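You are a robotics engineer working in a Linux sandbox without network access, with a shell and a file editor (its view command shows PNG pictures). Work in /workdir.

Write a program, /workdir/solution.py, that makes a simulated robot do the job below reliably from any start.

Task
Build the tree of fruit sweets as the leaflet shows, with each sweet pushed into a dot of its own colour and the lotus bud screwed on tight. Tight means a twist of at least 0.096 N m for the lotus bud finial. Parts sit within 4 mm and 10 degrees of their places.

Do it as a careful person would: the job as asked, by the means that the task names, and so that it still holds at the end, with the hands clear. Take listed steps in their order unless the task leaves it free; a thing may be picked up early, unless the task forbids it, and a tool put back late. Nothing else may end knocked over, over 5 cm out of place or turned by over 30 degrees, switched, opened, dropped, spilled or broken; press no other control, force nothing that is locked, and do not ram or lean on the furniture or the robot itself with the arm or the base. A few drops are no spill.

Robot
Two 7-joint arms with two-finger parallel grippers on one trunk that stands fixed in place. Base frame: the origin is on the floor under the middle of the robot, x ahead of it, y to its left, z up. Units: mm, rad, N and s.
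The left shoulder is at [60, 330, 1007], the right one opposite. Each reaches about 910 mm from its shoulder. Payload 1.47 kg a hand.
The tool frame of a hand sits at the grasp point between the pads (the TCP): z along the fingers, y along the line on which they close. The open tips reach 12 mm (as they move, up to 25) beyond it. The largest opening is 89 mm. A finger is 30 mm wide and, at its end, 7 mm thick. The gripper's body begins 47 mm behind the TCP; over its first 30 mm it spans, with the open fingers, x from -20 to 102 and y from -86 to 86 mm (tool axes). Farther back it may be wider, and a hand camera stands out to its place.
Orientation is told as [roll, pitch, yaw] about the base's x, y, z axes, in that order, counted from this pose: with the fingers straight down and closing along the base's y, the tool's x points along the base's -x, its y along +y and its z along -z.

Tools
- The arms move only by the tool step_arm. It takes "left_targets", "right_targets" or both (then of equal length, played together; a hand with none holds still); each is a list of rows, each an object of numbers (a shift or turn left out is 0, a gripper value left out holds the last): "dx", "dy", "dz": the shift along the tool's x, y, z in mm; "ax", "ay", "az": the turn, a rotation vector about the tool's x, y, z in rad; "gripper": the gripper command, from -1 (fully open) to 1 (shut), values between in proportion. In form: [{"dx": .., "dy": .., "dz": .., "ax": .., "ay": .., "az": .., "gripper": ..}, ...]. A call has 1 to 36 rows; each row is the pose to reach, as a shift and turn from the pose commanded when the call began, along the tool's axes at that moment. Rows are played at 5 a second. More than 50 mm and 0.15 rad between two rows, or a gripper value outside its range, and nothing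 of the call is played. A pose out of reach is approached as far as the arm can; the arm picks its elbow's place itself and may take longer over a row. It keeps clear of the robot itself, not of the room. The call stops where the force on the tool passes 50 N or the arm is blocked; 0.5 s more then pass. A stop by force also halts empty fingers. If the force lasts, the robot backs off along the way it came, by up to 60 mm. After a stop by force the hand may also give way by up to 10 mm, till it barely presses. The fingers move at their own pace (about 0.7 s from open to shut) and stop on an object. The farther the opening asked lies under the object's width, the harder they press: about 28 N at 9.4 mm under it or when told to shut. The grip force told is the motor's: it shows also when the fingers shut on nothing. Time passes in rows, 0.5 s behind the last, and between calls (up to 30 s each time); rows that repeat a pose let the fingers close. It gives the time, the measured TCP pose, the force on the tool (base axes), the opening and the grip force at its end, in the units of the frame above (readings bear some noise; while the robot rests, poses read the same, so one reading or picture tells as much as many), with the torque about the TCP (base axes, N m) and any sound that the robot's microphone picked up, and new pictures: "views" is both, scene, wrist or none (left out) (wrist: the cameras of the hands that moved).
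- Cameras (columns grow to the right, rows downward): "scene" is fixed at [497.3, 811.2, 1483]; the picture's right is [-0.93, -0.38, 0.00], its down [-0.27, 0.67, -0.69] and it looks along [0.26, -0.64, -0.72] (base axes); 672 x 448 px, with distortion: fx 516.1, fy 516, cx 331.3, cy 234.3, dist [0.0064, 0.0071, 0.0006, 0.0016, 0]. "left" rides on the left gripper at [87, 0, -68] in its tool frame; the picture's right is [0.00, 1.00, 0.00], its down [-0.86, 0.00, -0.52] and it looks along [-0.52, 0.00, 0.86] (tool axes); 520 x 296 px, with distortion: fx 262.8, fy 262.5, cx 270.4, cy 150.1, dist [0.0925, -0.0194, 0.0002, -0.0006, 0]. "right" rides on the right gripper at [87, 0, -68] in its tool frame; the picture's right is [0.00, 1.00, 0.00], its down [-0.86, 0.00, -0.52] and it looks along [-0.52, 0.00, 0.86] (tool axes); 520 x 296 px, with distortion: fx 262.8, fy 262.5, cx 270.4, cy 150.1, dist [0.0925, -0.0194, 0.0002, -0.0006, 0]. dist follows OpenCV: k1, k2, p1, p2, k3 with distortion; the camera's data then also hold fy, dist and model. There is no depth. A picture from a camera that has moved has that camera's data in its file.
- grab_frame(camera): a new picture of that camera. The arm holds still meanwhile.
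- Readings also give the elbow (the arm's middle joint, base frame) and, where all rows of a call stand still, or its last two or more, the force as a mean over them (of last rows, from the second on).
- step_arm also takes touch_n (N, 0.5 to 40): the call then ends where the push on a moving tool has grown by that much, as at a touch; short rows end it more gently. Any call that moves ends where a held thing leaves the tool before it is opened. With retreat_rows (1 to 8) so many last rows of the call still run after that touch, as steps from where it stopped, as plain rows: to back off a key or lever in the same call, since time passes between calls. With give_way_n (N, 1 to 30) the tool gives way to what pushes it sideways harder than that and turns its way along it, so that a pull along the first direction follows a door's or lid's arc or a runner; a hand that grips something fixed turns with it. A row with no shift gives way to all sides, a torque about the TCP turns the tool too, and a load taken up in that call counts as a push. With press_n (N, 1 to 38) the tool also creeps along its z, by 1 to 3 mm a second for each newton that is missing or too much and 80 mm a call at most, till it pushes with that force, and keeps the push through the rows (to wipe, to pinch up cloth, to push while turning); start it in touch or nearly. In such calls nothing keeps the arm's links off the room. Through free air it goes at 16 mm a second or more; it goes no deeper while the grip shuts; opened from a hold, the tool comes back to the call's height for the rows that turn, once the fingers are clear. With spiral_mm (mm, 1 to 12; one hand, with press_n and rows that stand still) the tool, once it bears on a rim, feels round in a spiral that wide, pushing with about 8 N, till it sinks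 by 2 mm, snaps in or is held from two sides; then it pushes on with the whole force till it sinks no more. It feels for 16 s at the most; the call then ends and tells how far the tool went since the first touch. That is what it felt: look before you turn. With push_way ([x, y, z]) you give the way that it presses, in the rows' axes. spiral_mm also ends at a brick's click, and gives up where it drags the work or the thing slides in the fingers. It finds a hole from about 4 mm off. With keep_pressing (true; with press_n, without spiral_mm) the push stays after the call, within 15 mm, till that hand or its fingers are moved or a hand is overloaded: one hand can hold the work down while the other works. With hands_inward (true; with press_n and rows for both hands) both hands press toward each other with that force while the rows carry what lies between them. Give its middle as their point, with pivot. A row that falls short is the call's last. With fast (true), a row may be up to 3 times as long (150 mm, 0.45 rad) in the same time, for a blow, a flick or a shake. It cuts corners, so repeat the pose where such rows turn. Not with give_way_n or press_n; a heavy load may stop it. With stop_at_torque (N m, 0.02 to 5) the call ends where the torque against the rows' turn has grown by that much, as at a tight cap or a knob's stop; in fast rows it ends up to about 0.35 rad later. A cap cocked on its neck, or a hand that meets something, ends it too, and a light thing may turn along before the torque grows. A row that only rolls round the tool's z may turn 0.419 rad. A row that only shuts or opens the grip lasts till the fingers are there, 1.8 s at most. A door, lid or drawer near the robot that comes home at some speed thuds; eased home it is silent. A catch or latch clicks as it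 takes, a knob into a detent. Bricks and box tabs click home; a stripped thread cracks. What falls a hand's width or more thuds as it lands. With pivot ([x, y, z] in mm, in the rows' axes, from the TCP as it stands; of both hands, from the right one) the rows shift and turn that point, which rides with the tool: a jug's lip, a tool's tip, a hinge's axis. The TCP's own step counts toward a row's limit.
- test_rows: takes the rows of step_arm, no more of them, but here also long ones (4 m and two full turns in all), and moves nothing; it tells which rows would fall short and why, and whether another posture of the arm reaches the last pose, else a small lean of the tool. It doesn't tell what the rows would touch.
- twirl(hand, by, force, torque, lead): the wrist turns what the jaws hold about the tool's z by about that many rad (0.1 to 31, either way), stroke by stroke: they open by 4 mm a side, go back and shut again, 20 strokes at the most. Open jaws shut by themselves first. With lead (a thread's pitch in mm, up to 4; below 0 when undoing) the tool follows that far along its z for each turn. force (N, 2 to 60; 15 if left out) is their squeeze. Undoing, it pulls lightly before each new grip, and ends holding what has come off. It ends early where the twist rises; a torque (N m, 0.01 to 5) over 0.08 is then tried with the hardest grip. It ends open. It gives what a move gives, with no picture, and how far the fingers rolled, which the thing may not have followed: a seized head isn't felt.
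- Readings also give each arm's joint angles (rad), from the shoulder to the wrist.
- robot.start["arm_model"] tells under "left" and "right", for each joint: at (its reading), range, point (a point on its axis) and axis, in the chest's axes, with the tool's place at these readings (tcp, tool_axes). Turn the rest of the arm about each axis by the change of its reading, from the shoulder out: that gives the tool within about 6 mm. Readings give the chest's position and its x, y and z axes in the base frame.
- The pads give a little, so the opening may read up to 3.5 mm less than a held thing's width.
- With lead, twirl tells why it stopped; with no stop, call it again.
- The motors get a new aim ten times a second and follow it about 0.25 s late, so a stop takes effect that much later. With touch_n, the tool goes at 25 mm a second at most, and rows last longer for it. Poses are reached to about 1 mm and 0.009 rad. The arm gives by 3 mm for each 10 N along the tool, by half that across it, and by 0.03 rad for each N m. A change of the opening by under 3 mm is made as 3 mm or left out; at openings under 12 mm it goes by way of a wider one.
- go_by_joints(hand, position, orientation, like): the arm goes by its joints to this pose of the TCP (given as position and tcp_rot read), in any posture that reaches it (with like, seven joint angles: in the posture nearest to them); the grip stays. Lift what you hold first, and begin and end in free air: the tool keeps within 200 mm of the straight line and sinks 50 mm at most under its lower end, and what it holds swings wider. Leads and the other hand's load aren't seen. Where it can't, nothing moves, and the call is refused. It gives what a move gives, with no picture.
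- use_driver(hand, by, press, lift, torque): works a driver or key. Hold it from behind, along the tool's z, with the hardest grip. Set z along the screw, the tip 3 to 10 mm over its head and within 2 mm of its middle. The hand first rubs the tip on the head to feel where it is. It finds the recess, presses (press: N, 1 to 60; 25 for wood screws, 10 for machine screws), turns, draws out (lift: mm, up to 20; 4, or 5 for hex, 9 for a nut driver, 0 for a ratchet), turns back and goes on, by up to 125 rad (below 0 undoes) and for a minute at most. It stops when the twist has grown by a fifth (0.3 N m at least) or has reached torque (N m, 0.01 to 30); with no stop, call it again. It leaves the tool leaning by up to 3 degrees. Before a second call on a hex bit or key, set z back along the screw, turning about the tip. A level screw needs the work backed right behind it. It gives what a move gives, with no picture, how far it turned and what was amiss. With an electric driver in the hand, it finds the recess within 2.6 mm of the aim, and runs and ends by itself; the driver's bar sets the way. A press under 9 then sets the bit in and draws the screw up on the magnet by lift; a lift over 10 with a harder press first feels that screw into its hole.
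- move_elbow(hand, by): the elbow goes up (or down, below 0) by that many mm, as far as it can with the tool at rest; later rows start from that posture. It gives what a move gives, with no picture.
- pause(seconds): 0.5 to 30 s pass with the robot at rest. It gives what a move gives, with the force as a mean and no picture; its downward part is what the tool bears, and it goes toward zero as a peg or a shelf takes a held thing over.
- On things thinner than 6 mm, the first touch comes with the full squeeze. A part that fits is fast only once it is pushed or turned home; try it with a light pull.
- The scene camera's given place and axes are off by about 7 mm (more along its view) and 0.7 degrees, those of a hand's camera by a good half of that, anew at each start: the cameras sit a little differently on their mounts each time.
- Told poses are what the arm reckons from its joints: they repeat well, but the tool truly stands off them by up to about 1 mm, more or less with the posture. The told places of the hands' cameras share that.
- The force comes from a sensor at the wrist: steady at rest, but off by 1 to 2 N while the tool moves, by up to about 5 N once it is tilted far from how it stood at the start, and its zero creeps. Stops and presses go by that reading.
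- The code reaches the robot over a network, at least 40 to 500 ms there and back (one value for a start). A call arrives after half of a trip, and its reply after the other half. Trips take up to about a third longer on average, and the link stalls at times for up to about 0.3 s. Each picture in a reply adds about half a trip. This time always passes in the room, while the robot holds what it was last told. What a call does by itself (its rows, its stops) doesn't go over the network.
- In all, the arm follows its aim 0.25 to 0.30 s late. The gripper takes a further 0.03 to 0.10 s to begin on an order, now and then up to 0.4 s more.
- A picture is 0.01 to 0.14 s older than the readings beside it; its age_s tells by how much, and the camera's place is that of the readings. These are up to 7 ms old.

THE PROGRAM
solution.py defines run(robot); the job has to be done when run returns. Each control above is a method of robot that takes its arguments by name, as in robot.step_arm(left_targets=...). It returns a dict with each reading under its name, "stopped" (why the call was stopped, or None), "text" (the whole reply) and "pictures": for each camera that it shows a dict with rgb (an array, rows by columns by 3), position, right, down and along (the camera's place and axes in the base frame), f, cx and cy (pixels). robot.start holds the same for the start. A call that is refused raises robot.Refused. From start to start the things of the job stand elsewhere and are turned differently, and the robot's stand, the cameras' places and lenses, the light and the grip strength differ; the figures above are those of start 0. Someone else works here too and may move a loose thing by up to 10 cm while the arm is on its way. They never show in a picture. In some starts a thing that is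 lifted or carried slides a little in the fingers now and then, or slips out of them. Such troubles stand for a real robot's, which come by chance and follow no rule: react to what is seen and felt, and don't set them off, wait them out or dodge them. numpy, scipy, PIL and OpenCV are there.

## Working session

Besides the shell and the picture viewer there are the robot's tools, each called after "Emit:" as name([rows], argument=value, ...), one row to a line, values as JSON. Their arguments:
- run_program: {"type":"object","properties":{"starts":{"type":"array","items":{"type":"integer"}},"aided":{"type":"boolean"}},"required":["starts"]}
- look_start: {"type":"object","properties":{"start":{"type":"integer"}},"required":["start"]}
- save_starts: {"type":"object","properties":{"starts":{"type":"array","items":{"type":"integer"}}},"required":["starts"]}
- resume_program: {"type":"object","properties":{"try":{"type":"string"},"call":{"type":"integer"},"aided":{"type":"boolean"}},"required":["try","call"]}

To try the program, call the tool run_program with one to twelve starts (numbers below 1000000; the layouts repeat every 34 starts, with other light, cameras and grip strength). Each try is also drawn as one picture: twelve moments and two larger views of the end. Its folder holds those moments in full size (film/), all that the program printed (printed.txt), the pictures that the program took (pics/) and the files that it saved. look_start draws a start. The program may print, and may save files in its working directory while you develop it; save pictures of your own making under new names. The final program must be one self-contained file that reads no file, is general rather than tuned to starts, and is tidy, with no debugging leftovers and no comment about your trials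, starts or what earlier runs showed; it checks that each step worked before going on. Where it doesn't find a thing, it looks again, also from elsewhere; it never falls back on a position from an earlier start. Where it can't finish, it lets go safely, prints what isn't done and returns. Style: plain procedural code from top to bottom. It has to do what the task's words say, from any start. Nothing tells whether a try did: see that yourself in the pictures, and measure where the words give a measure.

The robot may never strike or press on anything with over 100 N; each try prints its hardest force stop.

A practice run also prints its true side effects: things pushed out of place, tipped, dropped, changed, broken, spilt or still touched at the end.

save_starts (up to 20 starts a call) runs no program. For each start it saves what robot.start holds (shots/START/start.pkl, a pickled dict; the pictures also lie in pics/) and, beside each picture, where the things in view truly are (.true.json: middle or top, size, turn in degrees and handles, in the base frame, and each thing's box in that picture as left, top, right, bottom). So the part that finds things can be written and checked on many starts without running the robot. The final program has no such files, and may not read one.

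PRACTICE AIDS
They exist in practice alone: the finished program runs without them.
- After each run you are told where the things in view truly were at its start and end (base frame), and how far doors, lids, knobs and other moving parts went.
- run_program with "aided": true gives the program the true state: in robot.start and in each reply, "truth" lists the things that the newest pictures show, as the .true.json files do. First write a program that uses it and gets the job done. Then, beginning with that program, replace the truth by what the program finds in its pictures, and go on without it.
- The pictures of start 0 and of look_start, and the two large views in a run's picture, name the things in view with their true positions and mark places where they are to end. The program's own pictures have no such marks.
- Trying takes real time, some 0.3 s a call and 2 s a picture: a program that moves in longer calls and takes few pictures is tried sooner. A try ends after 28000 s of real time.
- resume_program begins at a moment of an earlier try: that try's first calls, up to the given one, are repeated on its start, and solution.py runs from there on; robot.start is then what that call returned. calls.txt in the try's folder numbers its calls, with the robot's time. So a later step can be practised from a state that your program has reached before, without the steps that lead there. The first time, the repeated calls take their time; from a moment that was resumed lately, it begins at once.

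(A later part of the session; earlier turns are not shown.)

```bash
cd /workdir; cat src/vision.py
```

```text
import contextlib
import functools
import itertools
from types import SimpleNamespace

import cv2
import numpy as np
from scipy.optimize import least_squares
from scipy.spatial.transform import Rotation

TABLE = 720.0
UP = np.array([0.0, 0.0, 1.0])
THIRD = 2 * np.pi / 3
HUES = {'purple': (-85, -8), 'pink': (-42, -1), 'red': (-1, 19), 'orange': (19, 38), 'yellow': (38, 62),
        'green': (66, 135)}
TINTS = {'purple': (0.55, 0.18, 0.53), 'pink': (1.7, 0.85, 1.15), 'red': (1.2, 0.2, 0.05), 'orange': (1.5, 0.85, 0.1),
         'yellow': (1.5, 1.2, 0.1), 'green': (0.43, 0.74, 0.12), 'grey': (1.0, 1.0, 1.0)}


def wrap(angle, period=2 * np.pi):
    return (angle + period / 2) % period - period / 2


def distance(a, b):
    return np.linalg.norm(np.asarray(a)[..., :2] - np.asarray(b)[..., :2], axis=-1)


def heading_vector(angle):
    return np.stack([np.cos(angle), np.sin(angle), np.zeros_like(angle)], -1)


def ring(radius, height=0.0, count=48, phase=0.0):
    return radius * heading_vector(phase + np.arange(count) * 2 * np.pi / count) + height * UP


def lathe(profile, count=48):
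    return np.vstack([ring(radius, height, count, height) for height, radius in profile])


def camera(picture, mount):
    u, _, v = np.linalg.svd(np.array([picture['right'], picture['down'], picture['along']], float).T)
    axes = u @ v
    return SimpleNamespace(picture=picture, origin=np.array(picture['position']) + axes @ mount[:3],
                           axes=axes @ Rotation.from_rotvec(mount[3:]).as_matrix())


def project(view, points):
    """Pixels of points in the base frame; what lies behind or far beside the camera lands outside the picture."""
    picture = view.picture
    local = (np.asarray(points, float) - view.origin) @ view.axes
    depth = np.maximum(local[..., 2], 1e-3)
    x, y = np.clip(local[..., 0] / depth, -1.5, 1.5), np.clip(local[..., 1] / depth, -1.5, 1.5)
    k1, k2, p1, p2, k3 = picture['dist']
    r2 = np.minimum(x * x + y * y, 2.0)
    gain = 1 + r2 * (k1 + r2 * (k2 + r2 * k3))
    return np.stack([picture['f'] * (x * gain + 2 * p1 * x * y + p2 * (r2 + 2 * x * x)) + picture['cx'],
                     picture['fy'] * (y * gain + 2 * p2 * x * y + p1 * (r2 + 2 * y * y)) + picture['cy']], -1)


def well_in_view(view, point, margin=25):
    rows, columns = view.picture['rgb'].shape[:2]
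    column, row = project(view, point)
    return margin < column < columns - margin and margin < row < rows - margin


def sample(image, pixels, outside=0.0):
    return cv2.remap(image, pixels.astype(np.float32), None, cv2.INTER_LINEAR, borderValue=(outside,) * 3)


def table_grid(step, height=TABLE):
    return np.stack(np.meshgrid(np.arange(480, 980, step), np.arange(-520, 780, step), [height], indexing='ij'), -1)[:, :, 0]


def table_white(picture):
    """The colour of the bare grey table in this camera, however dark or bright its pictures are."""
    colours = sample(picture['rgb'], project(camera(picture, np.zeros(6)), table_grid(10)[5:40])).reshape(-1, 3)
    dullest = colours.min(1)
    return np.median(colours[(dullest > 0.65 * colours.max(1)) & (dullest > 0.45 * np.percentile(dullest[dullest > 0], 70))], 0)


def make_view(picture, mount, white):
    view = camera(picture, mount)
    view.rgb = cv2.GaussianBlur((picture['rgb'] / white).astype(np.float32), (0, 0), 0.7)
    hue, saturation, value = cv2.split(cv2.cvtColor(view.rgb, cv2.COLOR_RGB2HSV))
    hue = (hue + 120) % 360 - 120
    chroma = value * saturation
    vivid = (saturation > 0.3) & (chroma > 0.13)
    masks = {name: vivid & (hue >= low) & (hue < high) for name, (low, high) in HUES.items()}
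    dusky = value < 0.45 - 0.012 * hue
    masks['purple'] &= dusky | (hue < -42)
    masks['pink'] &= ~dusky
    filled = cv2.morphologyEx(value, cv2.MORPH_CLOSE, np.ones((13, 13), np.uint8))
    masks['hole'] = cv2.dilate(np.uint8((value < 0.7 * filled) & (filled > 0.8)), np.ones((7, 7), np.uint8))
    masks['grey'] = (saturation < 0.3) & (value > 0.4)
    masks['fruit'] = vivid & ~masks['green']
    masks['gold'] = vivid & (hue > 30) & (hue < 62)
    masks['lit'] = (hue < 19) | (hue > 66) | (chroma > 0.3)
    masks['pale'] = saturation < 0.76
    masks['wood'] = masks['pale'] & (saturation > 0.3) & (hue > 22) & (hue < 56)
    view.masks = {name: mask.astype(np.float32) for name, mask in masks.items()}
    return view


def contrast(inside, outside):
    """Channel weights that tell two colours apart whatever gloss or grey is added to them."""
    weights = np.subtract(TINTS[inside], TINTS[outside])
    weights -= weights.mean()
    return weights / (weights @ weights)


def outline_shift(view, cloud, weights, span, rough=0.4):
    """How far (pixels) the outline of a convex body lies from that of the cloud; None if it is not clearly seen."""
    field = view.rgb @ np.float32(weights)
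    normals = ring(1, count=40)[:, :2]
    pixels = project(view, cloud)
    rim = pixels[(pixels @ normals.T).argmax(0)]
    design = np.c_[normals, np.ones(len(normals))]
    scale = view.picture['f'] / max((cloud.mean(0) - view.origin) @ view.axes[:, 2], 30)
    shift, tolerance = np.zeros(2), 0.5 + rough * scale
    for reach in (span * scale + 2, span * scale / 2 + 2, 1.5 * scale + 2):
        steps = np.arange(-reach, reach, 0.5)
        profiles = sample(field, rim[:, None] + shift + steps[:, None] * normals[:, None], np.nan)
        fall = np.nan_to_num(profiles[:, :-3] - profiles[:, 3:])
        peak = fall.max(1)
        near = abs(np.arange(fall.shape[1]) - fall.argmax(1)[:, None]) < 6
        share = np.maximum(fall - 0.5 * peak[:, None], 0) * near + 1e-9
        offsets = share @ (steps[:-3] + 0.75) / share.sum(1)
        strong = (peak > max(0.05, 0.25 * np.percentile(peak, 75))) & np.isfinite(profiles).all(1)
        if strong.mean() < 0.6:
            return None
        fit = np.zeros(3)
        for width in (reach, reach / 2, reach / 4 + 0.3, tolerance, tolerance):
            trust = strong / (1 + ((offsets - design @ fit) / width) ** 2) ** 2
            fit = np.linalg.solve(design.T * trust @ design + np.diag([1e-3, 1e-3, 1]), design.T * trust @ offsets)
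        shift += fit[:2]
    agree = strong & (abs(offsets - design @ fit) < tolerance)
    return shift if agree.mean() > 0.62 and abs(fit[2]) < 0.8 + 1.2 * scale else None
```

```bash
cd /workdir; cat src/find.py
```

```text
from vision import *
#--
PLATE_HEIGHT, PLATE_RADIUS = 52.0, 67.0
DISC, POST, PEG, DOT = 15.0, 60.0, 13.0, 14.0
TIERS = {
    'large tier': SimpleNamespace(radius=100, post=20, ring=82, phase=0, dots=('yellow', 'red') * 3),
    'medium tier': SimpleNamespace(radius=70, post=20, ring=52.5, phase=np.pi / 6, dots=('orange', 'purple') * 3),
    'small tier': SimpleNamespace(radius=50, post=12.5, ring=34, phase=0, dots=('pink',) * 3)}
SWEETS = {
    'red': SimpleNamespace(name='chilli', waist=10, profile=((8, 8.1), (13, 8), (21, 7), (31, 4.5), (39, 1.5))),
    'yellow': SimpleNamespace(name='mango', waist=13, profile=((0, 4), (3, 7.5), (8, 9.8), (13, 10.5), (19, 9.8), (27, 6.5), (33, 1))),
    'orange': SimpleNamespace(name='orange', waist=11, profile=((0, 4), (2, 7.5), (6, 10.8), (11, 12), (16, 10.8), (20, 7.5), (22.5, 3))),
    'purple': SimpleNamespace(name='mangosteen', waist=11.5, profile=((0, 4), (2, 7.7), (6, 11), (11.5, 12.3), (17, 11), (21, 7.5))),
    'pink': SimpleNamespace(name='rose apple', waist=8, profile=((0, 6), (2, 9.3), (7, 10.8), (14, 9.8), (23, 6.8), (28, 2.5)))}
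BUD = ((0, 12), (12, 12), (22, 14.3), (35, 9.5), (48, 0.3))
RESTING_LEANS = {'red': (0, 91), 'yellow': (0, 88, 106), 'orange': (0, 62, 90, 134), 'purple': (0, 62, 90, 134, 180),
                 'pink': (0, 93, 106), 'bud': (0, 86)}
PEDESTAL = ((1, 66.3), (PLATE_HEIGHT, 64.3))
GOLD_ON_GREY = (1.4, 0.0, -0.85)
BLOCK_TOP, PITCH, PIN, CALYX = 22.0, 44.0, 14.0, 3.3
HOLES = np.array([(PITCH * i, PITCH * j, BLOCK_TOP) for i in (-1, 0, 1) for j in (-2, -1, 0, 1, 2)])


def place(points, pose):
    """Points of a thing in the base frame; a pose is x, y, z of its foot and its turn about the vertical."""
    return points @ Rotation.from_rotvec(pose[3] * UP).as_matrix().T + pose[:3]


def dots_of(name):
    tier = TIERS[name]
    return ring(tier.ring, DISC, len(tier.dots), tier.phase)


def position_of(job, spot):
    """Where a sweet stands in a hole of the block or on a dot of a tier."""
    name, index = spot
    return place((HOLES if name == 'block' else dots_of(name))[index], job.things[name])


def radius_of(kind):
    if kind in SWEETS:
        return max(radius for _, radius in SWEETS[kind].profile)
    return TIERS[kind].radius if kind in TIERS else PLATE_RADIUS if kind == 'pedestal' else 14.3


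def solids(job, without=(), overhang=False):
    """The table and everything on it as upright cylinders: x, y, radius, top and, if overhangs count, bottom."""
    found = [(0, 0, 2000, TABLE, 0)]
    for name, pose in job.things.items():
        if name in without:
            continue
        if name == 'block':
            found += [(x, y, 31, z, 0) for x, y, z in place(HOLES, pose)]
            continue
        if name in TIERS:
            shape = ((radius_of(name), DISC), (TIERS[name].post, POST), (11, POST + PEG))
        elif name == 'pedestal':
            shape = ((radius_of(name), PLATE_HEIGHT), (11, PLATE_HEIGHT + PEG))
        else:
            shape = ((radius_of(name), 35), (8, 48))
        found += [(*pose[:2], radius, pose[2] + height, pose[2]) for radius, height in shape]
    for spot, colour in job.sweets.items():
        if spot not in without:
            x, y, z = position_of(job, spot)
            found += [(x, y, radius_of(colour), z + 20, z), (x, y, 7, z + SWEETS[colour].profile[-1][0] + 2, z)]
    return np.array(found) * [1, 1, 1, 1, overhang]


def best_match(view, pattern, height, turns, allowed=None, step=3.0):
    """Score and pose at which a pattern, a list of colours with points at one height, agrees best with a view."""
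    grid = table_grid(step, height)
    rows, columns = grid.shape[:2]
    maps = [np.pad(sample(view.masks[colour], project(view, grid + points[0, 2] * UP)), 50)
            for colour, points in pattern]
    best = (0.0, None)
    for turn in turns:
        score = 1.0 if allowed is None else allowed(grid)
        for seen, (_, points) in zip(maps, pattern):
            cells = 50 + np.round(place(points, np.array([0, 0, 0, turn]))[:, :2] / step).astype(int)
            score = score * (0.02 + sum(seen[i:i + rows, j:j + columns] for i, j in cells) / len(cells))
        score = cv2.GaussianBlur(score ** (1 / len(pattern)), (0, 0), 1.0)
        i, j = np.unravel_index(score.argmax(), score.shape)
        if score[i, j] > best[0]:
            best = (score[i, j], np.array([*grid[i, j], turn]))
    return best


def pattern_of(job, name):
    """The colours by which a thing is known, and the turns that have to be tried."""
    if name in TIERS:
        tier, count = TIERS[name], len(TIERS[name].dots)
        marks = [(colour, np.vstack([dot + ring(9, count=4) for dot, its in zip(dots_of(name), tier.dots) if its == colour]))
                 for colour in dict.fromkeys(tier.dots)]
        leaf = ring(tier.ring + 6, DISC, count, tier.phase + np.pi / count)
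        return marks + [('green', leaf)], np.arange(-THIRD / 2, THIRD / 2, 6 / tier.ring)
    if name == 'pedestal':
        return [('gold', ring(60, PLATE_HEIGHT, 16)), ('gold', ring(35, PLATE_HEIGHT, 8)), ('gold', ring(60, 0, 16)),
                ('grey', ring(73, PLATE_HEIGHT, 16))], [0.0]
    if name == 'bud':
        return [('gold', ring(5, z, 4)) for z in (8, 22, 34)] + [('grey', ring(32, 22, 12))] * 2, [0.0]
    gaps = np.array([(PITCH * i, PITCH * j, BLOCK_TOP) for i in (-0.5, 0.5) for j in (-1.5, -0.5, 0.5, 1.5)])
    if not job.sweets:
        return [('fruit', (HOLES[:, None] + ring(5, 11, 3)).reshape(-1, 3)), ('grey', gaps)], np.arange(-1.57, 1.57, 0.06)
    kinds = np.array([job.sweets.get(('block', index), 'hole') for index in range(len(HOLES))])
    marks = [(kind, (HOLES[kinds == kind, None] + (ring(0, 0, 1) if kind == 'hole' else ring(5, 11, 3))).reshape(-1, 3)) for kind in set(kinds)]
    return marks + [('grey', gaps)], np.arange(0, 2 * np.pi, 0.05)


def marks_of(job, name):
    """The outlines by which a thing is measured: a point of it, the body round that point, its contrast and roughness."""
    if name in TIERS:
        return [(dot, np.vstack([ring(DOT)] + [lathe(SWEETS[colour].profile)] * ((name, index) in job.sweets)), contrast(colour, 'green'), 0.4)
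                for index, (dot, colour) in enumerate(zip(dots_of(name), TIERS[name].dots))]
    if name == 'block':
        return [(HOLES[index], lathe(SWEETS[colour].profile), contrast(colour, 'grey'), 0.5)
                for (owner, index), colour in job.sweets.items() if owner == 'block']
    if name == 'pedestal':
        return [(PLATE_HEIGHT * UP, lathe(PEDESTAL) - PLATE_HEIGHT * UP, GOLD_ON_GREY, 1.1)]
    return [(22 * UP, lathe(BUD) - 22 * UP, GOLD_ON_GREY, 0.7)]


def sightings(job, view, name, pose, span):
    """Points of a thing with the pixels at which they are seen."""
    seen = []
    for point, body, weights, rough in marks_of(job, name):
        shift = outline_shift(view, body + place(point, pose), weights, span, rough)
        if shift is not None:
            seen.append((point, project(view, place(point, pose)) + shift))
    return seen


def measure(job, view, name, pose):
    """The exact pose of a thing that stands near this pose, and whether enough of the marks in view agree on it."""
    for span in (5, 2.5):
        seen = sightings(job, view, name, pose, span)
        if not seen:
            return pose, False
        points, pixels = map(np.array, zip(*seen))
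        changed = lambda change: pose + [change[0], change[1], 0, change[2] / 100]
        fit = least_squares(lambda change: np.r_[(project(view, place(points, changed(change))) - pixels).ravel(),
                                                 change * [0.02, 0.02, 0.3]], np.zeros(3), loss='soft_l1', f_scale=0.5)
        pose, agreed = changed(fit.x), (np.hypot(*fit.fun[:-3].reshape(-1, 2).T) < 2.5).sum()
    in_view = sum(well_in_view(view, place(point, pose)) for point, *_ in marks_of(job, name))
    return pose, agreed >= (2 if name in TIERS else max(1, 0.45 * in_view)) and (name != 'block' or colours_agree(job, view, pose))


def peg_turn(view, pose):
    """The turn of the pedestal's three-sided peg, from the edges between its bright top and its dark sides."""
    brightness = np.log(view.rgb.sum(-1) + 0.1)
    along = np.linspace(-6.5, 6.5, 12)
    shifts = np.array([(x, y, 0) for x in np.arange(-2.5, 2.6, 0.5) for y in np.arange(-2.5, 2.6, 0.5)])
    top = pose[:3] + (PLATE_HEIGHT + PEG) * UP + shifts[:, None]
    steps = []
    for turn in np.radians(np.arange(360)):
        edge = top + along[:, None] * heading_vector(turn + np.pi / 2)
        inner, outer = (sample(brightness, project(view, edge - depth * heading_vector(turn))) for depth in (3.7, 5.6))
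        steps.append(np.sort(inner - outer)[:, :9].mean(1))
    score = np.reshape(steps, (3, 120, -1)).sum(0).max(1)
    return wrap(np.radians(score.argmax()), THIRD), score.max()


def sweet_colours(view, pose):
    """For each hole of the block, how much of each colour stands in it."""
    pixels = project(view, place(HOLES, pose)[:, None] + np.vstack([ring(radius, 11, 12) for radius in (3, 6, 9)]))
    return np.stack([sample(view.masks[colour], pixels).mean(1) for colour in SWEETS], 1)


def colours_agree(job, view, pose):
    """Whether most sweets in view show their own colours, as they would not if the block stood one hole aside."""
    votes = sweet_colours(view, pose)
    right = [list(SWEETS)[votes[index].argmax()] == colour
             for (name, index), colour in job.sweets.items() if name == 'block' and votes[index].max() > 0.1]
    return sum(right) > 0.6 * len(right)


def hole_hidden(job, view, spot, colour):
    """Whether a colour is seen where the dark hole of a dot or of the block would be."""
    pixels = project(view, position_of(job, spot) + np.vstack([ring(1, count=8), ring(2.5, count=8)]))
    return sample(view.masks[colour], pixels[None]).mean() > 0.6


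def painted(view, shapes):
    """A picture of convex bodies, each given as its height, its value and points of it, painted from the table up."""
    canvas = np.zeros(view.rgb.shape[:2], np.float32)
    for _, value, cloud in sorted(shapes, key=lambda shape: shape[0]):
        cv2.fillConvexPoly(canvas, cv2.convexHull(project(view, cloud).round().astype(np.int32)), value)
    return canvas


def accounted_for(job, view):
    """The pixels that show gold or sweet colours of things whose places are known."""
    shapes = []
    for name, pose in job.things.items():
        if name in TIERS:
            tier = TIERS[name]
            shapes += [(pose[2], 1, pose[:3] + lathe(((0, tier.radius), (DISC, tier.radius)))),
                       (pose[2] + 1, 0, pose[:3] + ring(tier.radius - 6, DISC)),
                       (pose[2] + 3, 1, pose[:3] + lathe(((DISC, tier.post + 1), (POST, tier.post + 1), (POST + PEG, 9))))]
            shapes += [(pose[2] + 2, 1, place(dot + ring(DOT + 1), pose)) for dot in dots_of(name)]
        elif name != 'block':
            shapes.append((pose[2], 1, pose[:3] + lathe(BUD if name == 'bud' else PEDESTAL)))
    for spot, colour in job.sweets.items():
        foot = position_of(job, spot)
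        shapes.append((foot[2], 1, foot + lathe(SWEETS[colour].profile) * [1.15, 1.15, 1.05]))
    return cv2.dilate(painted(view, shapes), np.ones((15, 15) if view.fixed else (5, 5), np.uint8)) > 0


def loose_pattern(kind):
    """The coloured points of a tier, the bud or a sweet in its own axes, and a point in the middle of its first colour."""
    if kind in TIERS:
        tier, dots = TIERS[kind], dots_of(kind)
        marks = [(colour, np.vstack([dot + ring(DOT - 1, count=6) for dot, its in zip(dots, tier.dots) if its == colour]))
                 for colour in dict.fromkeys(tier.dots)]
        return marks + [('green', ring(tier.ring + 6, DISC, len(dots), tier.phase + np.pi / len(dots)))], dots[0]
    if kind == 'bud':
        return [('gold', lathe(BUD, 12))], 22 * UP
    return [(kind, lathe(SWEETS[kind].profile, 10)), ('wood', lathe([(-height, 0.8) for height in (3, 6, 9, 12)], 3))], SWEETS[kind].waist * UP


def patches(view, colour):
    """The pixels of a colour without tinted shadows; a pin is told from a body of like hue by its paleness."""
    shown = view.masks[colour] * view.masks['lit']
    if colour == 'wood':
        return cv2.morphologyEx(shown, cv2.MORPH_OPEN, np.ones((3, 3), np.uint8)) > 0
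    body = cv2.morphologyEx(shown, cv2.MORPH_CLOSE, np.ones((5, 5), np.uint8))
    width = 7 if colour in ('yellow', 'orange') else 3
    return cv2.morphologyEx(body, cv2.MORPH_OPEN, cv2.getStructuringElement(cv2.MORPH_ELLIPSE, (width, width))) > 0


def stray_map(job, view, kind):
    """How much of a loose thing's first colour lies round each pixel that no known thing accounts for."""
    return cv2.blur(np.float32(patches(view, loose_pattern(kind)[0][0][0]) & ~accounted_for(job, view)), (9, 9))


def gap_map(view, colour, undecided):
    """How far each pixel lies outside (above 0) or inside the patches of a colour; not a number where that says nothing."""
    shown = patches(view, colour)
    outside, inside = (cv2.distanceTransform(np.uint8(mask), cv2.DIST_L2, 3) for mask in (~shown, shown))
    return np.where(undecided(shown), np.nan, outside - inside + 0.8).astype(np.float32)


def resting_places(job, step):
    """Points just above every surface on which a small thing can lie."""
    cells = table_grid(step, 11.0).reshape(-1, 3)
    cells = cells[cells[:, 0] < job.layout[:, 0].max() + 130]
    return np.vstack([cells[distance(cells, solid) < solid[2]] + solid[3] * UP for solid in solids(job) if solid[2] > 19])


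def turns_of(poses):
    return Rotation.from_rotvec(poses[:, 3:] * [1, 1, 0]) * Rotation.from_rotvec(poses[:, 3:] * UP)


def at_rest(job, kind, poses):
    """The nearest poses (a point of the thing, its lean as a rotation vector, its spin) in which a loose thing can stay."""
    lean, (pattern, anchor) = np.linalg.norm(poses[:, 3:5], axis=1), loose_pattern(kind)
    if kind in TIERS:
        return np.c_[poses[:, :3], poses[:, 3:5] * np.minimum(1, 1.4 / (lean + 1e-9))[:, None], poses[:, 5]]
    leans, beds = np.radians(RESTING_LEANS[kind]), np.array([solid for solid in solids(job) if solid[2] > 19])
    body = np.vstack([points for _, points in pattern]) - anchor
    heights = [(body @ [np.sin(its), 0, -np.cos(its)]).max() + CALYX * (its > 3) if its else anchor[2] for its in leans]
    rest = abs(lean[:, None] - leans).argmin(1)
    tops = np.where(distance(poses[:, None], beds) < beds[:, 2], beds[:, 3], 0) + np.take(heights, rest)[:, None]
    height = np.take_along_axis(tops, abs(tops - poses[:, 2:3]).argmin(1)[:, None], 1)
    return np.c_[poses[:, :2], height, poses[:, 3:5] * (leans[rest] / (lean + 1e-9))[:, None], np.zeros(len(poses))]


def fit_loose(job, views, kind, near):
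    """Score, foot point and turn of a thing that lies near a place, by keeping the best of many poses and varying them."""
    pattern, anchor = loose_pattern(kind)
    normals, random = ring(1, count=16)[:, :2], np.random.default_rng(0)
    covers = [painted(view, [(top, top, ring(radius + 1, top) + [x, y, 0]) for x, y, radius, top, _ in solids(job)[1:]]) for view in views]
    gaps = [[gap_map(view, colour, lambda shown: patches(view, kind) & ~shown if colour == 'wood' else accounted_for(job, view) & shown)
             for view in views] for colour, _ in pattern]

    def scores(poses, spread):
        shares = []
        for maps, (colour, points) in zip(gaps, pattern):
            cloud = (points - anchor) @ turns_of(poses).as_matrix().swapaxes(1, 2) + poses[:, None, :3]
            pixels = np.array([project(view, cloud) for view in views])
            misses = np.array([np.where(sample(cover, its) > cloud[..., 2] + 14, np.nan, sample(gap, its, np.nan))
                               for gap, cover, its in zip(maps, covers, pixels)])
            if kind in TIERS or colour == 'wood':
                misses = np.maximum(misses, 0)
            else:
                misses = np.take_along_axis(misses, (pixels @ normals.T).argmax(2), 2)
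            share = (np.nan_to_num(1 / (1 + (misses / spread) ** 2)).mean((0, 2)) + 0.05) / (np.isfinite(misses).mean((0, 2)) + 0.15)
            shares.append(0.55 + 0.45 * share if colour == 'wood' else share)
        return np.prod(shares, 0) ** (1 / len(shares) if kind in TIERS else 1)

    places = resting_places(job, 2)
    places = places[distance(places, near) < 25 + 1.6 * radius_of(kind)]
    weights = sum(sample(stray_map(job, view, kind), project(view, places)[None])[0] for view in views) ** 3.0 + 1e-4
    poses = np.c_[random.choice(places, 6000, p=weights / weights.sum()), random.uniform(-2.4, 2.4, (6000, 3)) * [1, 1, 1.31]]
    if kind in TIERS:
        poses = poses * [1, 1, 1, 0.12, 0.12, 1]
    size = radius_of(kind) + 14
    for spread in np.geomspace(0.1 * size + 2, 0.4, 16):
        poses = at_rest(job, kind, poses)
        score = scores(poses, spread + 1.2)
        best = poses[score.argsort()[-50:]]
        poses = np.vstack([best, best.repeat(24, 0) + random.normal(0, spread, (1200, 6)) * [0.6, 0.6, 0.6, *[1 / size] * 3]])
    turn = turns_of(best)[-1]
    return score.max(), best[-1, :3] - turn.apply(anchor), turn
```

```bash
cd /workdir; cat src/plan.py src/motion.py
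```

```text
from find import *
#--
SHOULDERS = {'left': np.array([60.0, 330.0, 1007.0]), 'right': np.array([60.0, -330.0, 1007.0])}
HANDS = tuple(SHOULDERS)
BERTHS = {'small tier': 164, 'bud': 138}
CAMERA_PLACE, CAMERA_AXIS = np.array([87.0, 0.0, -68.0]), np.array([-0.52, 0.0, 0.86])
ARM_SPAN, WRIST_OFFSET, WRIST_LENGTH = 636.0, 76.0, 247.0
AROUND = np.array(sorted(np.arange(-2.4, 2.41, 0.15), key=abs))


def bearing(hand, point):
    away = point[:3] - SHOULDERS[hand]
    return np.arctan2(away[1], away[0])


def attitude(heading, tilt):
    """Tool axes with the camera's side facing the heading and the fingers leaning that way by the tilt."""
    ahead = heading_vector(heading)
    x, z = ahead * np.cos(tilt) + UP * np.sin(tilt), ahead * np.sin(tilt) - UP * np.cos(tilt)
    return np.column_stack([x, np.cross(z, x), z])


def stretch(hand, position, axes):
    """How far the wrist has to be from the shoulder for this pose of the tool."""
    x, y, z = (SHOULDERS[hand] - position) @ axes
    return np.hypot(np.hypot(x, y) - WRIST_OFFSET, z + WRIST_LENGTH)


def within_reach(hand, position, heading, tilt):
    """The same pose, drawn toward the shoulder as far as it has to be."""
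    back = -heading_vector(bearing(hand, position))
    pull = next((pull for pull in range(0, 400, 4) if stretch(hand, position + pull * back, attitude(heading, tilt)) < ARM_SPAN + 3), 0)
    return position + pull * back, heading, tilt


def tip_length(opening):
    return np.sqrt(55 ** 2 - (opening / 2 - 9) ** 2) - 30


@functools.cache
def gripper_hull(opening):
    """Points on the fingers, their links, the palm and the camera, in the tool's axes."""
    side, tip = opening / 2, tip_length(opening)
    boxes = [((-15, 15), (side, side + 7), (tip - 17, tip)), ((-15, 15), (side, side + 11), (tip - 36, tip - 18)),
             ((-17, 17), (side, side + 20), (tip - 48, tip - 46)), ((-20, 20), (8, side + 42), (tip - 68, tip - 62)),
             ((-42, 42), (4, 56), (-78, -77)), ((-48, -47), (4, 45), (-240, -90)), ((55, 103), (4, 46), (-48, -47))]
    half = np.vstack([list(itertools.product(*[np.linspace(low, high, 1 + int(np.ceil((high - low - 1) / 12))) for low, high in box]))
                      for box in boxes])
    return np.vstack([half, half * [1, -1, 1]])


def safe_height(job, stop, margin):
    """The lowest height for this pose at which the hand and its load clear everything by a margin."""
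    plan, obstacles = job.holding, solids(job)
    body = np.vstack([gripper_hull(plan.width), plan.load]) if plan else gripper_hull(89)
    points = body @ attitude(*stop[1:]).T + stop[0] * [1, 1, 0]
    beneath = distance(points[:, None], obstacles) < obstacles[:, 2] + margin
    return (np.where(beneath, obstacles[:, 3], TABLE + 29) - points[:, 2:]).max() + margin


def grasp_of(kind):
    """How a thing is held: how high above its foot, how far below that the fingers may reach, and how wide it is there."""
    radius = radius_of(kind)
    if kind in SWEETS:
        waist = SWEETS[kind].waist
        sizes, profile = (waist, waist - 2.2, 2 * radius, 11, 60), ((-PIN, 0), *SWEETS[kind].profile)
    elif kind in TIERS:
        sizes, profile = (40, 19, 2 * TIERS[kind].post, 22, 70), [(0, radius * share) for share in (0.25, 0.5, 0.75, 1)]
    elif kind == 'pedestal':
        sizes, profile = (PLATE_HEIGHT + 7, 5.5, 17, 21, 55), PEDESTAL
    else:
        sizes, profile = (22, 14, 2 * radius, 17, 65), BUD
    height, depth, width, play, hover = sizes
    return SimpleNamespace(kind=kind, height=height, depth=depth, bed=depth, width=width, opening=width + play, hover=hover,
                           lean=0.0, aside=np.zeros(3), shape=lathe(profile, 24))


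def new_plan(grasp, hand, tilt):
    """A grasp by a hand at a tilt, with the finger tips as deep as they may be where it picks and where it puts."""
    across = np.arange(-8, 8.1, 0.5)
    depths = np.min([(room - 15 * abs(np.sin(its)) - across * np.sin(its)) / max(np.cos(its), 0.1)
                     for room, its in ((grasp.depth, tilt), (grasp.bed, tilt - grasp.lean))], 0).clip(max=22)
    best = (depths - 0.02 * across ** 2).argmax()
    return SimpleNamespace(**vars(grasp), hand=hand, tilt=tilt, bite=depths[best], cost=np.inf,
                           hold=np.array([across[best], 0.0, tip_length(grasp.width) - depths[best]]))


def tool_at(plan, foot, heading, lean=0.0):
    """The pose of the hand (position, heading, tilt) that holds a thing whose foot is here."""
    return foot[:3] + plan.height * UP - attitude(heading, plan.tilt - lean) @ plan.hold, heading, plan.tilt - lean


def pose_cost(plan, foot, heading, obstacles, lean=0.0):
    """How awkward it is for a hand to hold a thing whose foot is here."""
    position, _, tilt = tool_at(plan, foot, heading, lean)
    axes, turned = attitude(heading, tilt), abs(heading - bearing(plan.hand, foot))
    span = max(stretch(plan.hand, position + rise * UP, axes) for rise in (0, plan.hover))
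    if span > ARM_SPAN or turned > (2.41 if tilt < 0.8 else 1.21):
        return np.inf
    hull = gripper_hull(plan.opening)
    points, tips = hull @ axes.T + position, hull[:, 2] > tip_length(plan.opening) - 37
    obstacles = obstacles[distance(obstacles, position) < 280 + obstacles[:, 2]]
    gaps = np.max([distance(points[:, None], obstacles) - obstacles[:, 2], points[:, 2:] - obstacles[:, 3], obstacles[:, 4] - points[:, 2:]], 0)
    gap = np.where(tips[:, None] & (obstacles[:, 3] < points[tips, 2].min() + 1), 50, gaps).min()
    return 0.25 * turned + 0.02 * max(0, span - ARM_SPAN + 20) + 0.03 * max(0, 7 - gap) ** 2 if gap > -1 else np.inf


def best_heading(plan, foot, obstacles, headings=None):
    """Cost and heading of the best way to hold a thing whose foot is here."""
    headings = bearing(plan.hand, foot) + AROUND if headings is None else headings
    costs = [pose_cost(plan, foot, heading, obstacles) for heading in headings]
    return min(costs), headings[np.argmin(costs)]


def plan_move(hands, kind, source, target, obstacles, picks=None, turns=None):
    """The hand, tilt and headings that carry an upright thing best from one foot point to another.

    picks limits the headings at the source, turns the angles by which the thing may be turned on the way.
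    """
    best = SimpleNamespace(cost=np.inf)
    for tilt, hand in itertools.product(np.arange(0, 1.0, 0.08), hands):
        if 2 * tilt > best.cost:
            break
        plan = new_plan(grasp_of(kind), hand, tilt)
        starts = bearing(hand, source) + AROUND if picks is None else picks
        costs = sorted((2 * tilt + pose_cost(plan, source, heading, obstacles), heading) for heading in starts)
        for cost, pick in costs[:1 if turns is None else 20]:
            if cost < best.cost:
                more, put = best_heading(plan, target, obstacles, None if turns is None else pick + turns)
                if cost + more < best.cost:
                    best, plan.cost, plan.pick, plan.put = plan, cost + more, pick, put
    return best


def pick_cost(job, plan):
    """How awkward it is to get at a fallen thing: from above or else, under a tier, from the side."""
    cost = pose_cost(plan, plan.source, plan.pick, solids(job), plan.lean)
    if cost < np.inf or plan.kind in TIERS:
        return cost
    plan.aside = -30 * np.sign(plan.tilt - plan.lean) * heading_vector(plan.pick)
    return 3 + sum(pose_cost(plan, plan.source + share * plan.aside, plan.pick, solids(job, overhang=share < 1), plan.lean)
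                   for share in (0, 0.5, 1)) / 2


def plan_fallen(job, kind, foot, turn, dots):
    """The best way to pick up a thing that leans or lies: to stand it up or, failing that, to lay it in a handier place.

    The fingers close across its axis, so that a change of the hand's tilt changes its lean by as much.
    """
    axis, obstacles, best = turn.apply(UP), solids(job), SimpleNamespace(cost=np.inf)
    way, lean = np.arctan2(axis[1], axis[0]), np.arccos(np.clip(axis[2], -1, 1))
    skews = [None] if kind in TIERS else [None, *sorted(np.arange(-6, 7) / 4, key=abs)]
    for skew, hand, side in itertools.product(skews, HANDS, (1, -1)):
        grasp, off = grasp_of(kind), (side < 0) * np.pi + (skew or 0)
        source = foot + grasp.height * (axis - UP)
        pick = bearing(hand, source) + wrap(way + off - bearing(hand, source))
        grasp.shape = turn.apply(grasp.shape) + foot - source
        grasp.bed = np.inf if kind in TIERS else grasp.width / 2 - 2
        berths = [(None, free_place(job, hand, source, radius_of(kind) + room)) for room in (20, 70)]
        if skew is None:
            grasp.lean, grasp.depth = side * lean, grasp.depth + 3
            targets, penalty = [(dot, position_of(job, dot)) for dot in dots] or berths, 0
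        else:
            grasp.lean, grasp.depth = side * min(lean - 1.4, 1) * (lean > (3 if skew else 2)), grasp.bed
            grasp.opening = min(88, round(2 * abs(grasp.shape @ heading_vector(pick + np.pi / 2)).max()) + 12)
            targets, penalty = [(None, berth + (grasp.width / 2 - grasp.height) * UP) for _, berth in berths], 6 + 4 * abs(skew)
        for first in np.arange(-0.6, 1.2, 0.1):
            plan = new_plan(grasp, hand, first + grasp.lean)
            cost = penalty + 0.3 * abs(first) + 0.3 * max(0, 8 - plan.bite) + 4 * max(0, plan.tilt - 1.5)
            if cost < best.cost and plan.bite > 2 and -0.55 < plan.tilt < 1.75:
                plan.source, plan.pick = source, pick
                cost += pick_cost(job, plan)
                for dot, target in targets if cost < best.cost else ():
                    ends = None if skew is None else bearing(hand, target) + wrap(off + np.array([0, 0.8, -0.8]))
                    more, put = best_heading(plan, target, obstacles, ends)
                    if cost + more < best.cost:
                        best, plan.cost, plan.put, plan.target, plan.dot = plan, cost + more, put, target, dot
    return best


def footprints(job, without=()):
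    """What stands on the table as x, y and radius."""
    found = [(*pose[:2], radius_of(name)) for name, pose in job.things.items() if name not in ('block', *without)]
    return np.array(found + [(x, y, 31) for x, y, _ in place(HOLES, job.things['block'])])


def room_at(points, prints):
    return (distance(points[..., None, :], prints) - prints[:, 2]).min(-1)


def table_spots(job, radius, step=8):
    """Places for a thing of this radius within the part of the table that the things at the start showed to be there."""
    spots, prints = table_grid(step).reshape(-1, 3), job.layout
    return spots[(spots[:, 0] - radius > (prints[:, 0] - prints[:, 2]).min()) & (spots[:, 0] + radius < prints[:, 0].max() + 40)
                 & (spots[:, 1] > prints[:, 1].min() - 130) & (spots[:, 1] < prints[:, 1].max() + 130)]


def free_place(job, hand, near, radius, prints=None):
    """A free place for a thing of this radius, near to a point and in easy reach of a hand."""
    spots = table_spots(job, min(radius, 100))
    room = room_at(spots, footprints(job) if prints is None else prints) - max(radius, 30)
    far = np.maximum(distance(spots, SHOULDERS[hand]) - 660, 0)
    return spots[(distance(spots, near) + 4 * far - 20 * np.minimum(room, 22)).argmin()]


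def choose_site(job):
    """A place for the tree that both arms reach, with room to work around it."""
    spots = table_spots(job, 55)
    spots = spots[distance(spots, SHOULDERS['left']) < 625]
    needs = {'large tier': 178, 'medium tier': 190}
    short = sum(np.maximum(need - distance(spots, job.things[name]), 0) for name, need in needs.items())
    short += np.maximum(134 - room_at(spots, footprints(job, job.things)), 0)
    crowded = sum(distance(spots, job.things[name]) < need for name, need in BERTHS.items())
    way = distance(spots, SHOULDERS['right']) + 0.2 * distance(spots, job.things['pedestal'])
    return spots[(way + 8 * short + 120 * crowded).argmin()]


def choose_route(job, plan, start, end):
    """A corner by way of which a part goes over bare table, as far as that can be."""
    prints, shoulder = footprints(job, [plan.kind, *job.tree]), SHOULDERS[plan.hand]
    corners = table_spots(job, 55, 12)
    corners = np.vstack([corners[(distance(corners, (start + end) / 2) < 130)
                                 & (distance(corners, shoulder) < max(distance(start, shoulder), 640))], (start + end) / 2])
    share = np.linspace(0.15, 1, 12)[:, None, None]
    room = np.minimum(*[room_at(foot + share * (corners - foot), prints).min(0) for foot in (start, end)]) - radius_of(plan.kind)
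    return corners[(np.minimum(room, 15) - 0.05 * (distance(corners, start) + distance(corners, end))).argmax()]
from plan import *
#--
HANDS_DOWN = np.diag([-1.0, 1.0, -1.0])


class Stuck(Exception):
    """The job cannot go on."""


def tool_pose(job, hand):
    """The measured position and axes of a hand."""
    return (np.array(job.reply[hand + '_position'], float),
            Rotation.from_euler('xyz', job.reply[hand + '_tcp_rot']).as_matrix() @ HANDS_DOWN)


def opening_of(job, hand):
    return job.reply[hand + '_gripper_width']


def force_on(job, hand):
    return np.array(job.reply[hand + '_force'], float)


def aim_of(job, hand):
    """Position, heading and tilt that the hand was last sent to."""
    position, axes, wound = job.aims[hand]
    return position, wound + wrap(np.arctan2(axes[0, 1], -axes[1, 1]) - wound), np.arctan2(axes[2, 0], -axes[2, 2])


def take_bearings(job, hand):
    """Aims a hand where it stands; with its fingers down, the last joint tells how far its heading is wound up."""
    position, axes = tool_pose(job, hand)
    job.aims[hand] = position, axes, bearing(hand, position) + job.reply[hand + '_joint angles'][6] * np.sign(SHOULDERS[hand][1])


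def go(job, hand, *stops, step=45.0, opening=None, **options):
    """Moves a hand through poses (position, heading, tilt); False if the move was stopped."""
    path, last = [], aim_of(job, hand)
    for stop in stops:
        turn = np.hypot(stop[1] - last[1], stop[2] - last[2])
        count = int(max(np.linalg.norm(stop[0] - last[0]) / step, turn / 0.13)) + 1
        path += [[a + (b - a) * min(k / count, 1) for a, b in zip(last, stop)] for k in range(1, count + 2)]
        last = stop
    for first in range(0, len(path), 23):
        origin, axes, _ = job.aims[hand]
        rows = []
        for position, heading, tilt in path[first:first + 23]:
            change = np.r_[(position - origin) @ axes, Rotation.from_matrix(axes.T @ attitude(heading, tilt)).as_rotvec()]
            rows.append(dict(zip(('dx', 'dy', 'dz', 'ax', 'ay', 'az'), map(float, change))))
        if opening is not None:
            rows[0]['gripper'] = 1 - 2 * opening / 89
        job.reply = job.robot.step_arm(**{hand + '_targets': rows}, **options)
        if job.holding and (opening_of(job, hand) < 4 or 'left the tool' in str(job.reply['stopped'])):
            job.holding = None
        reached, turned = tool_pose(job, hand)
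        if job.reply['stopped'] or 'out of reach' in job.reply['text']:
            job.aims[hand] = reached, turned, min((row[1] for row in path), key=lambda its: np.linalg.norm(attitude(its, 0)[:, 1] - turned[:, 1]))
            return False
        sent = attitude(heading, tilt)
        job.aims[hand] = (position + reached) / 2, Rotation.from_matrix([sent, turned]).mean().as_matrix(), heading
    return True


def raised(stop, height):
    return stop[0] + height * UP, stop[1], stop[2]


def grip(job, hand, opening):
    job.reply = job.robot.step_arm(**{hand + '_targets': [{'gripper': 1 - 2 * opening / 89}]})


def fly(job, hand, stop, opening=None):
    """Takes an empty hand up, over everything on the table and down to a pose; False if it does not get there."""
    start = aim_of(job, hand)
    lowest = min((gripper_hull(40) @ attitude(*end[1:])[2]).min() for end in (start, stop))
    level = max(max(solids(job)[:, 3].max(), TABLE + 80) + 18 - lowest, min(start[0][2], stop[0][2]))
    corners = [within_reach(hand, *raised(end, level - end[0][2])) for end in (start, stop) if end[0][2] < level - 3]
    if distance(start[0], stop[0]) < 12 and np.hypot(start[1] - stop[1], start[2] - stop[2]) < 0.2:
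        corners = []
    return go(job, hand, *corners, stop, opening=opening)


def travel(job, hand, stop, opening):
    """Takes an empty hand to a pose once the other is out of the way; an arm whose wrist has flipped or falls short starts afresh."""
    *_, roll, bend, _ = job.reply[hand + '_joint angles']
    afresh = job.working != hand or abs(roll) > 1.6 or bend < -0.3
    for attempt in range(2):
        if job.working and (afresh or attempt):
            park(job, job.working)
        job.working = hand
        if fly(job, hand, stop, opening):
            return


def lift(job):
    """Lifts the held thing just free, and draws it out from under the tiers of the tree."""
    plan = job.holding
    position, heading, tilt = raised(aim_of(job, plan.hand), PIN + 6)
    stops, load = [within_reach(plan.hand, position, heading, tilt)], plan.load @ attitude(heading, tilt).T + position
    for name in job.tree[1:]:
        centre = job.things[name][:3]
        overlap = radius_of(name) + 6 - distance(load[load[:, 2] < centre[2] + DISC], centre).min(initial=999)
        if overlap > 0 and len(stops) == 1:
            away = (load.mean(0) - centre) * [1, 1, 0]
            stops.append((position + overlap * away / np.linalg.norm(away), heading, tilt))
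    go(job, plan.hand, *stops, step=7)


def haul(job, stop):
    """Carries the held thing to a pose, rising only as what lies under its way asks; False if it does not get there."""
    plan = job.holding
    if plan:
        lift(job)
    for attempt in range(2):
        if not job.holding:
            return False
        start, end = np.r_[aim_of(job, plan.hand)], np.r_[stop]
        corner, level, rows = (start + end) / 2, start[2], []
        if plan.kind not in SWEETS:
            corner[:3] = choose_route(job, plan, start[:3], end[:3])
        for first, last in ((start, corner), (corner, end)):
            leg = np.linspace(first, last, 2 + int(max(distance(first, last) / 25, *abs(last - first)[3:] / 0.3)))
            needs = [safe_height(job, (row[:3], *row[3:]), 24) for row in leg]
            for row, need in zip(leg, np.maximum(needs[:-1], needs[1:])):
                if need > level:
                    rows += [(row, level), (row, need + 6)]
                    level = need + 6
            rows.append((last, level))
        go(job, plan.hand, *[within_reach(plan.hand, np.r_[row[:2], height], *row[3:]) for row, height in rows], stop, step=30)
        if job.holding and np.linalg.norm(tool_pose(job, plan.hand)[0] - stop[0]) < 12:
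            return True
    return False


def park(job, hand):
    """Takes a hand back to its own side, out of the other's way, with the elbow up."""
    side = np.sign(SHOULDERS[hand][1])
    rest = SHOULDERS[hand] + [400, 200 * side, 40]
    heading = bearing(hand, rest)
    if job.working == hand:
        fly(job, hand, (rest, np.clip(aim_of(job, hand)[1], heading - 2, heading + 2), 0.0))
    with contextlib.suppress(job.robot.Refused):
        job.reply = job.robot.go_by_joints(hand=hand, position=rest.tolist(), orientation=[0.0, 0.0, wrap(heading + np.pi)],
                                           like=[-side * heading, 0.2, 0.0, 1.6, 0.0, 1.4, 0.0])
    take_bearings(job, hand)
    job.working = None


def view_from(job, name, picture):
    view = make_view(picture, job.mounts[name], job.whites[name])
    view.fixed = name == 'scene'
    return view


def look(job, name):
    return view_from(job, name, job.robot.grab_frame(camera=name)['pictures'][name])


def lower(job, hand, stop, touch, step):
    """Lowers a hand to a pose by feel; gives by how much it stays above it."""
    go(job, hand, stop, step=step, touch_n=touch)
    return tool_pose(job, hand)[0][2] - stop[0][2]


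def hover(job, plan, foot):
    travel(job, plan.hand, raised(tool_at(plan, foot[:3] + plan.aside, plan.pick, plan.lean), plan.hover), plan.opening)


def take(job, plan, foot):
    """Brings the open fingers round a thing and shuts them; if they do not get it, they open and rise again."""
    stop, beside = (tool_at(plan, foot[:3] + shift, plan.pick, plan.lean) for shift in (0, plan.aside))
    if go(job, plan.hand, raised(beside, plan.hover - 22), step=20) and lower(job, plan.hand, beside, 5, 5) < max(2.5, plan.bite - 4):
        if plan.aside.any():
            go(job, plan.hand, stop, step=4, touch_n=5)
        grip(job, plan.hand, 0)
        if plan.width - 4.5 < opening_of(job, plan.hand) < plan.opening - 6:
            plan.load = (plan.shape + foot[:3] - stop[0]) @ attitude(*stop[1:])
            job.holding = plan
        if plan.aside.any():
            go(job, plan.hand, raised(beside, 4), step=6)
    if not job.holding:
        let_go(job, plan)
    return job.holding is not None


def let_go(job, plan):
    job.holding = None
    grip(job, plan.hand, plan.opening)
    go(job, plan.hand, within_reach(plan.hand, *raised(aim_of(job, plan.hand), plan.hover)), step=25)


def set_down(job, plan, berth):
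    """Carries the held thing to a place on the table and lets go of it where it touches."""
    stop = tool_at(plan, np.r_[berth[:2], TABLE], plan.put)
    haul(job, raised(stop, plan.hover))
    for push in range(2):
        position, heading, tilt = aim_of(job, plan.hand)
        if not job.holding or lower(job, plan.hand, (np.r_[position[:2], stop[0][2] - 12], heading, tilt), 5, 3) < 30:
            break
    let_go(job, plan)


def put_away(job):
    """Sets the held thing down on the nearest free place as it was taken; an upright sweet is tipped off its pin."""
    plan = job.holding
    plan.tilt += 0.5 if plan.kind in SWEETS and not plan.lean else -plan.lean
    plan.lean = 0.0
    berth = free_place(job, plan.hand, aim_of(job, plan.hand)[0], radius_of(plan.kind) + 30)
    plan.put = best_heading(plan, berth + 5 * UP, solids(job))[1]
    set_down(job, plan, berth)


def feel_seat(job, plan, stop, home, rim, touch, step):
    """Lowers the held thing by feel, following the push of a chamfer; gives by how much it stays above a pose.

    The bud may be on its thread at any height: that shows by the tier's weight when it is lifted.
    """
    hand, free = plan.hand, force_on(job, plan.hand)
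    for push in range(3):
        short = lower(job, hand, raised(stop, -9), touch, step) - 9
        if short < home or not job.holding:
            break
        sideways = (force_on(job, hand) - free) * [1, 1, 0]
        go(job, hand, raised(aim_of(job, hand), 3))
        if plan.kind == 'bud' and force_on(job, hand)[2] < free[2] - 0.65:
            lower(job, hand, raised(stop, -9), touch, 1.2)
            return 0.0
        if short > rim - 1.5 or push == 2:
            break
        stop, step = (stop[0] + sideways / max(1, np.linalg.norm(sideways) / 1.2), *stop[1:]), 1.2
        go(job, hand, raised(stop, short + 3))
    return short


def settle(job, plan, seat, depth, touch):
    """Lowers the held thing until it is home; where it stops early, it tries the places and turns beside the seat.

    A thing that has slid down in the fingers stops early even in its seat. So the second try lands beside the seat
    for sure, and from then on home is told by the way down from that rim; a light tier tips under a pin and shortens it.
    """
    outward = (seat - job.things[job.tree[-1]][:3]) * [1, 1, 0] + heading_vector(plan.put + np.pi / 2)
    near, far = (place(ring(radius, count=count) * [1.3, 1, 1], np.r_[0, 0, 0, plan.put]) for radius, count in ((2.3, 6), (4.5, 12)))
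    shifts = np.vstack([np.zeros(3), 8 * outward / np.linalg.norm(outward), np.zeros(3), near, np.zeros((2, 3)), far])
    home, rim, above = 2.6, depth, depth + 20
    for index, shift in enumerate(shifts):
        stop = tool_at(plan, seat + shift, plan.put + {9: 0.1, 10: -0.1}.get(index, 0))
        go(job, plan.hand, raised(stop, above), step=15)
        short = feel_seat(job, plan, stop, home, rim, touch, 1.2 if index else 2)
        if short < home or not job.holding:
            return short > -7.5 and job.holding is not None
        if index == 0:
            above = short + depth + 4
        if index == 1:
            home, rim = max(home, short - (5.5 if plan.kind in SWEETS else depth - 2.6)), short
        go(job, plan.hand, raised(aim_of(job, plan.hand), max(0, above - short - 3)), step=6)
    return False
```

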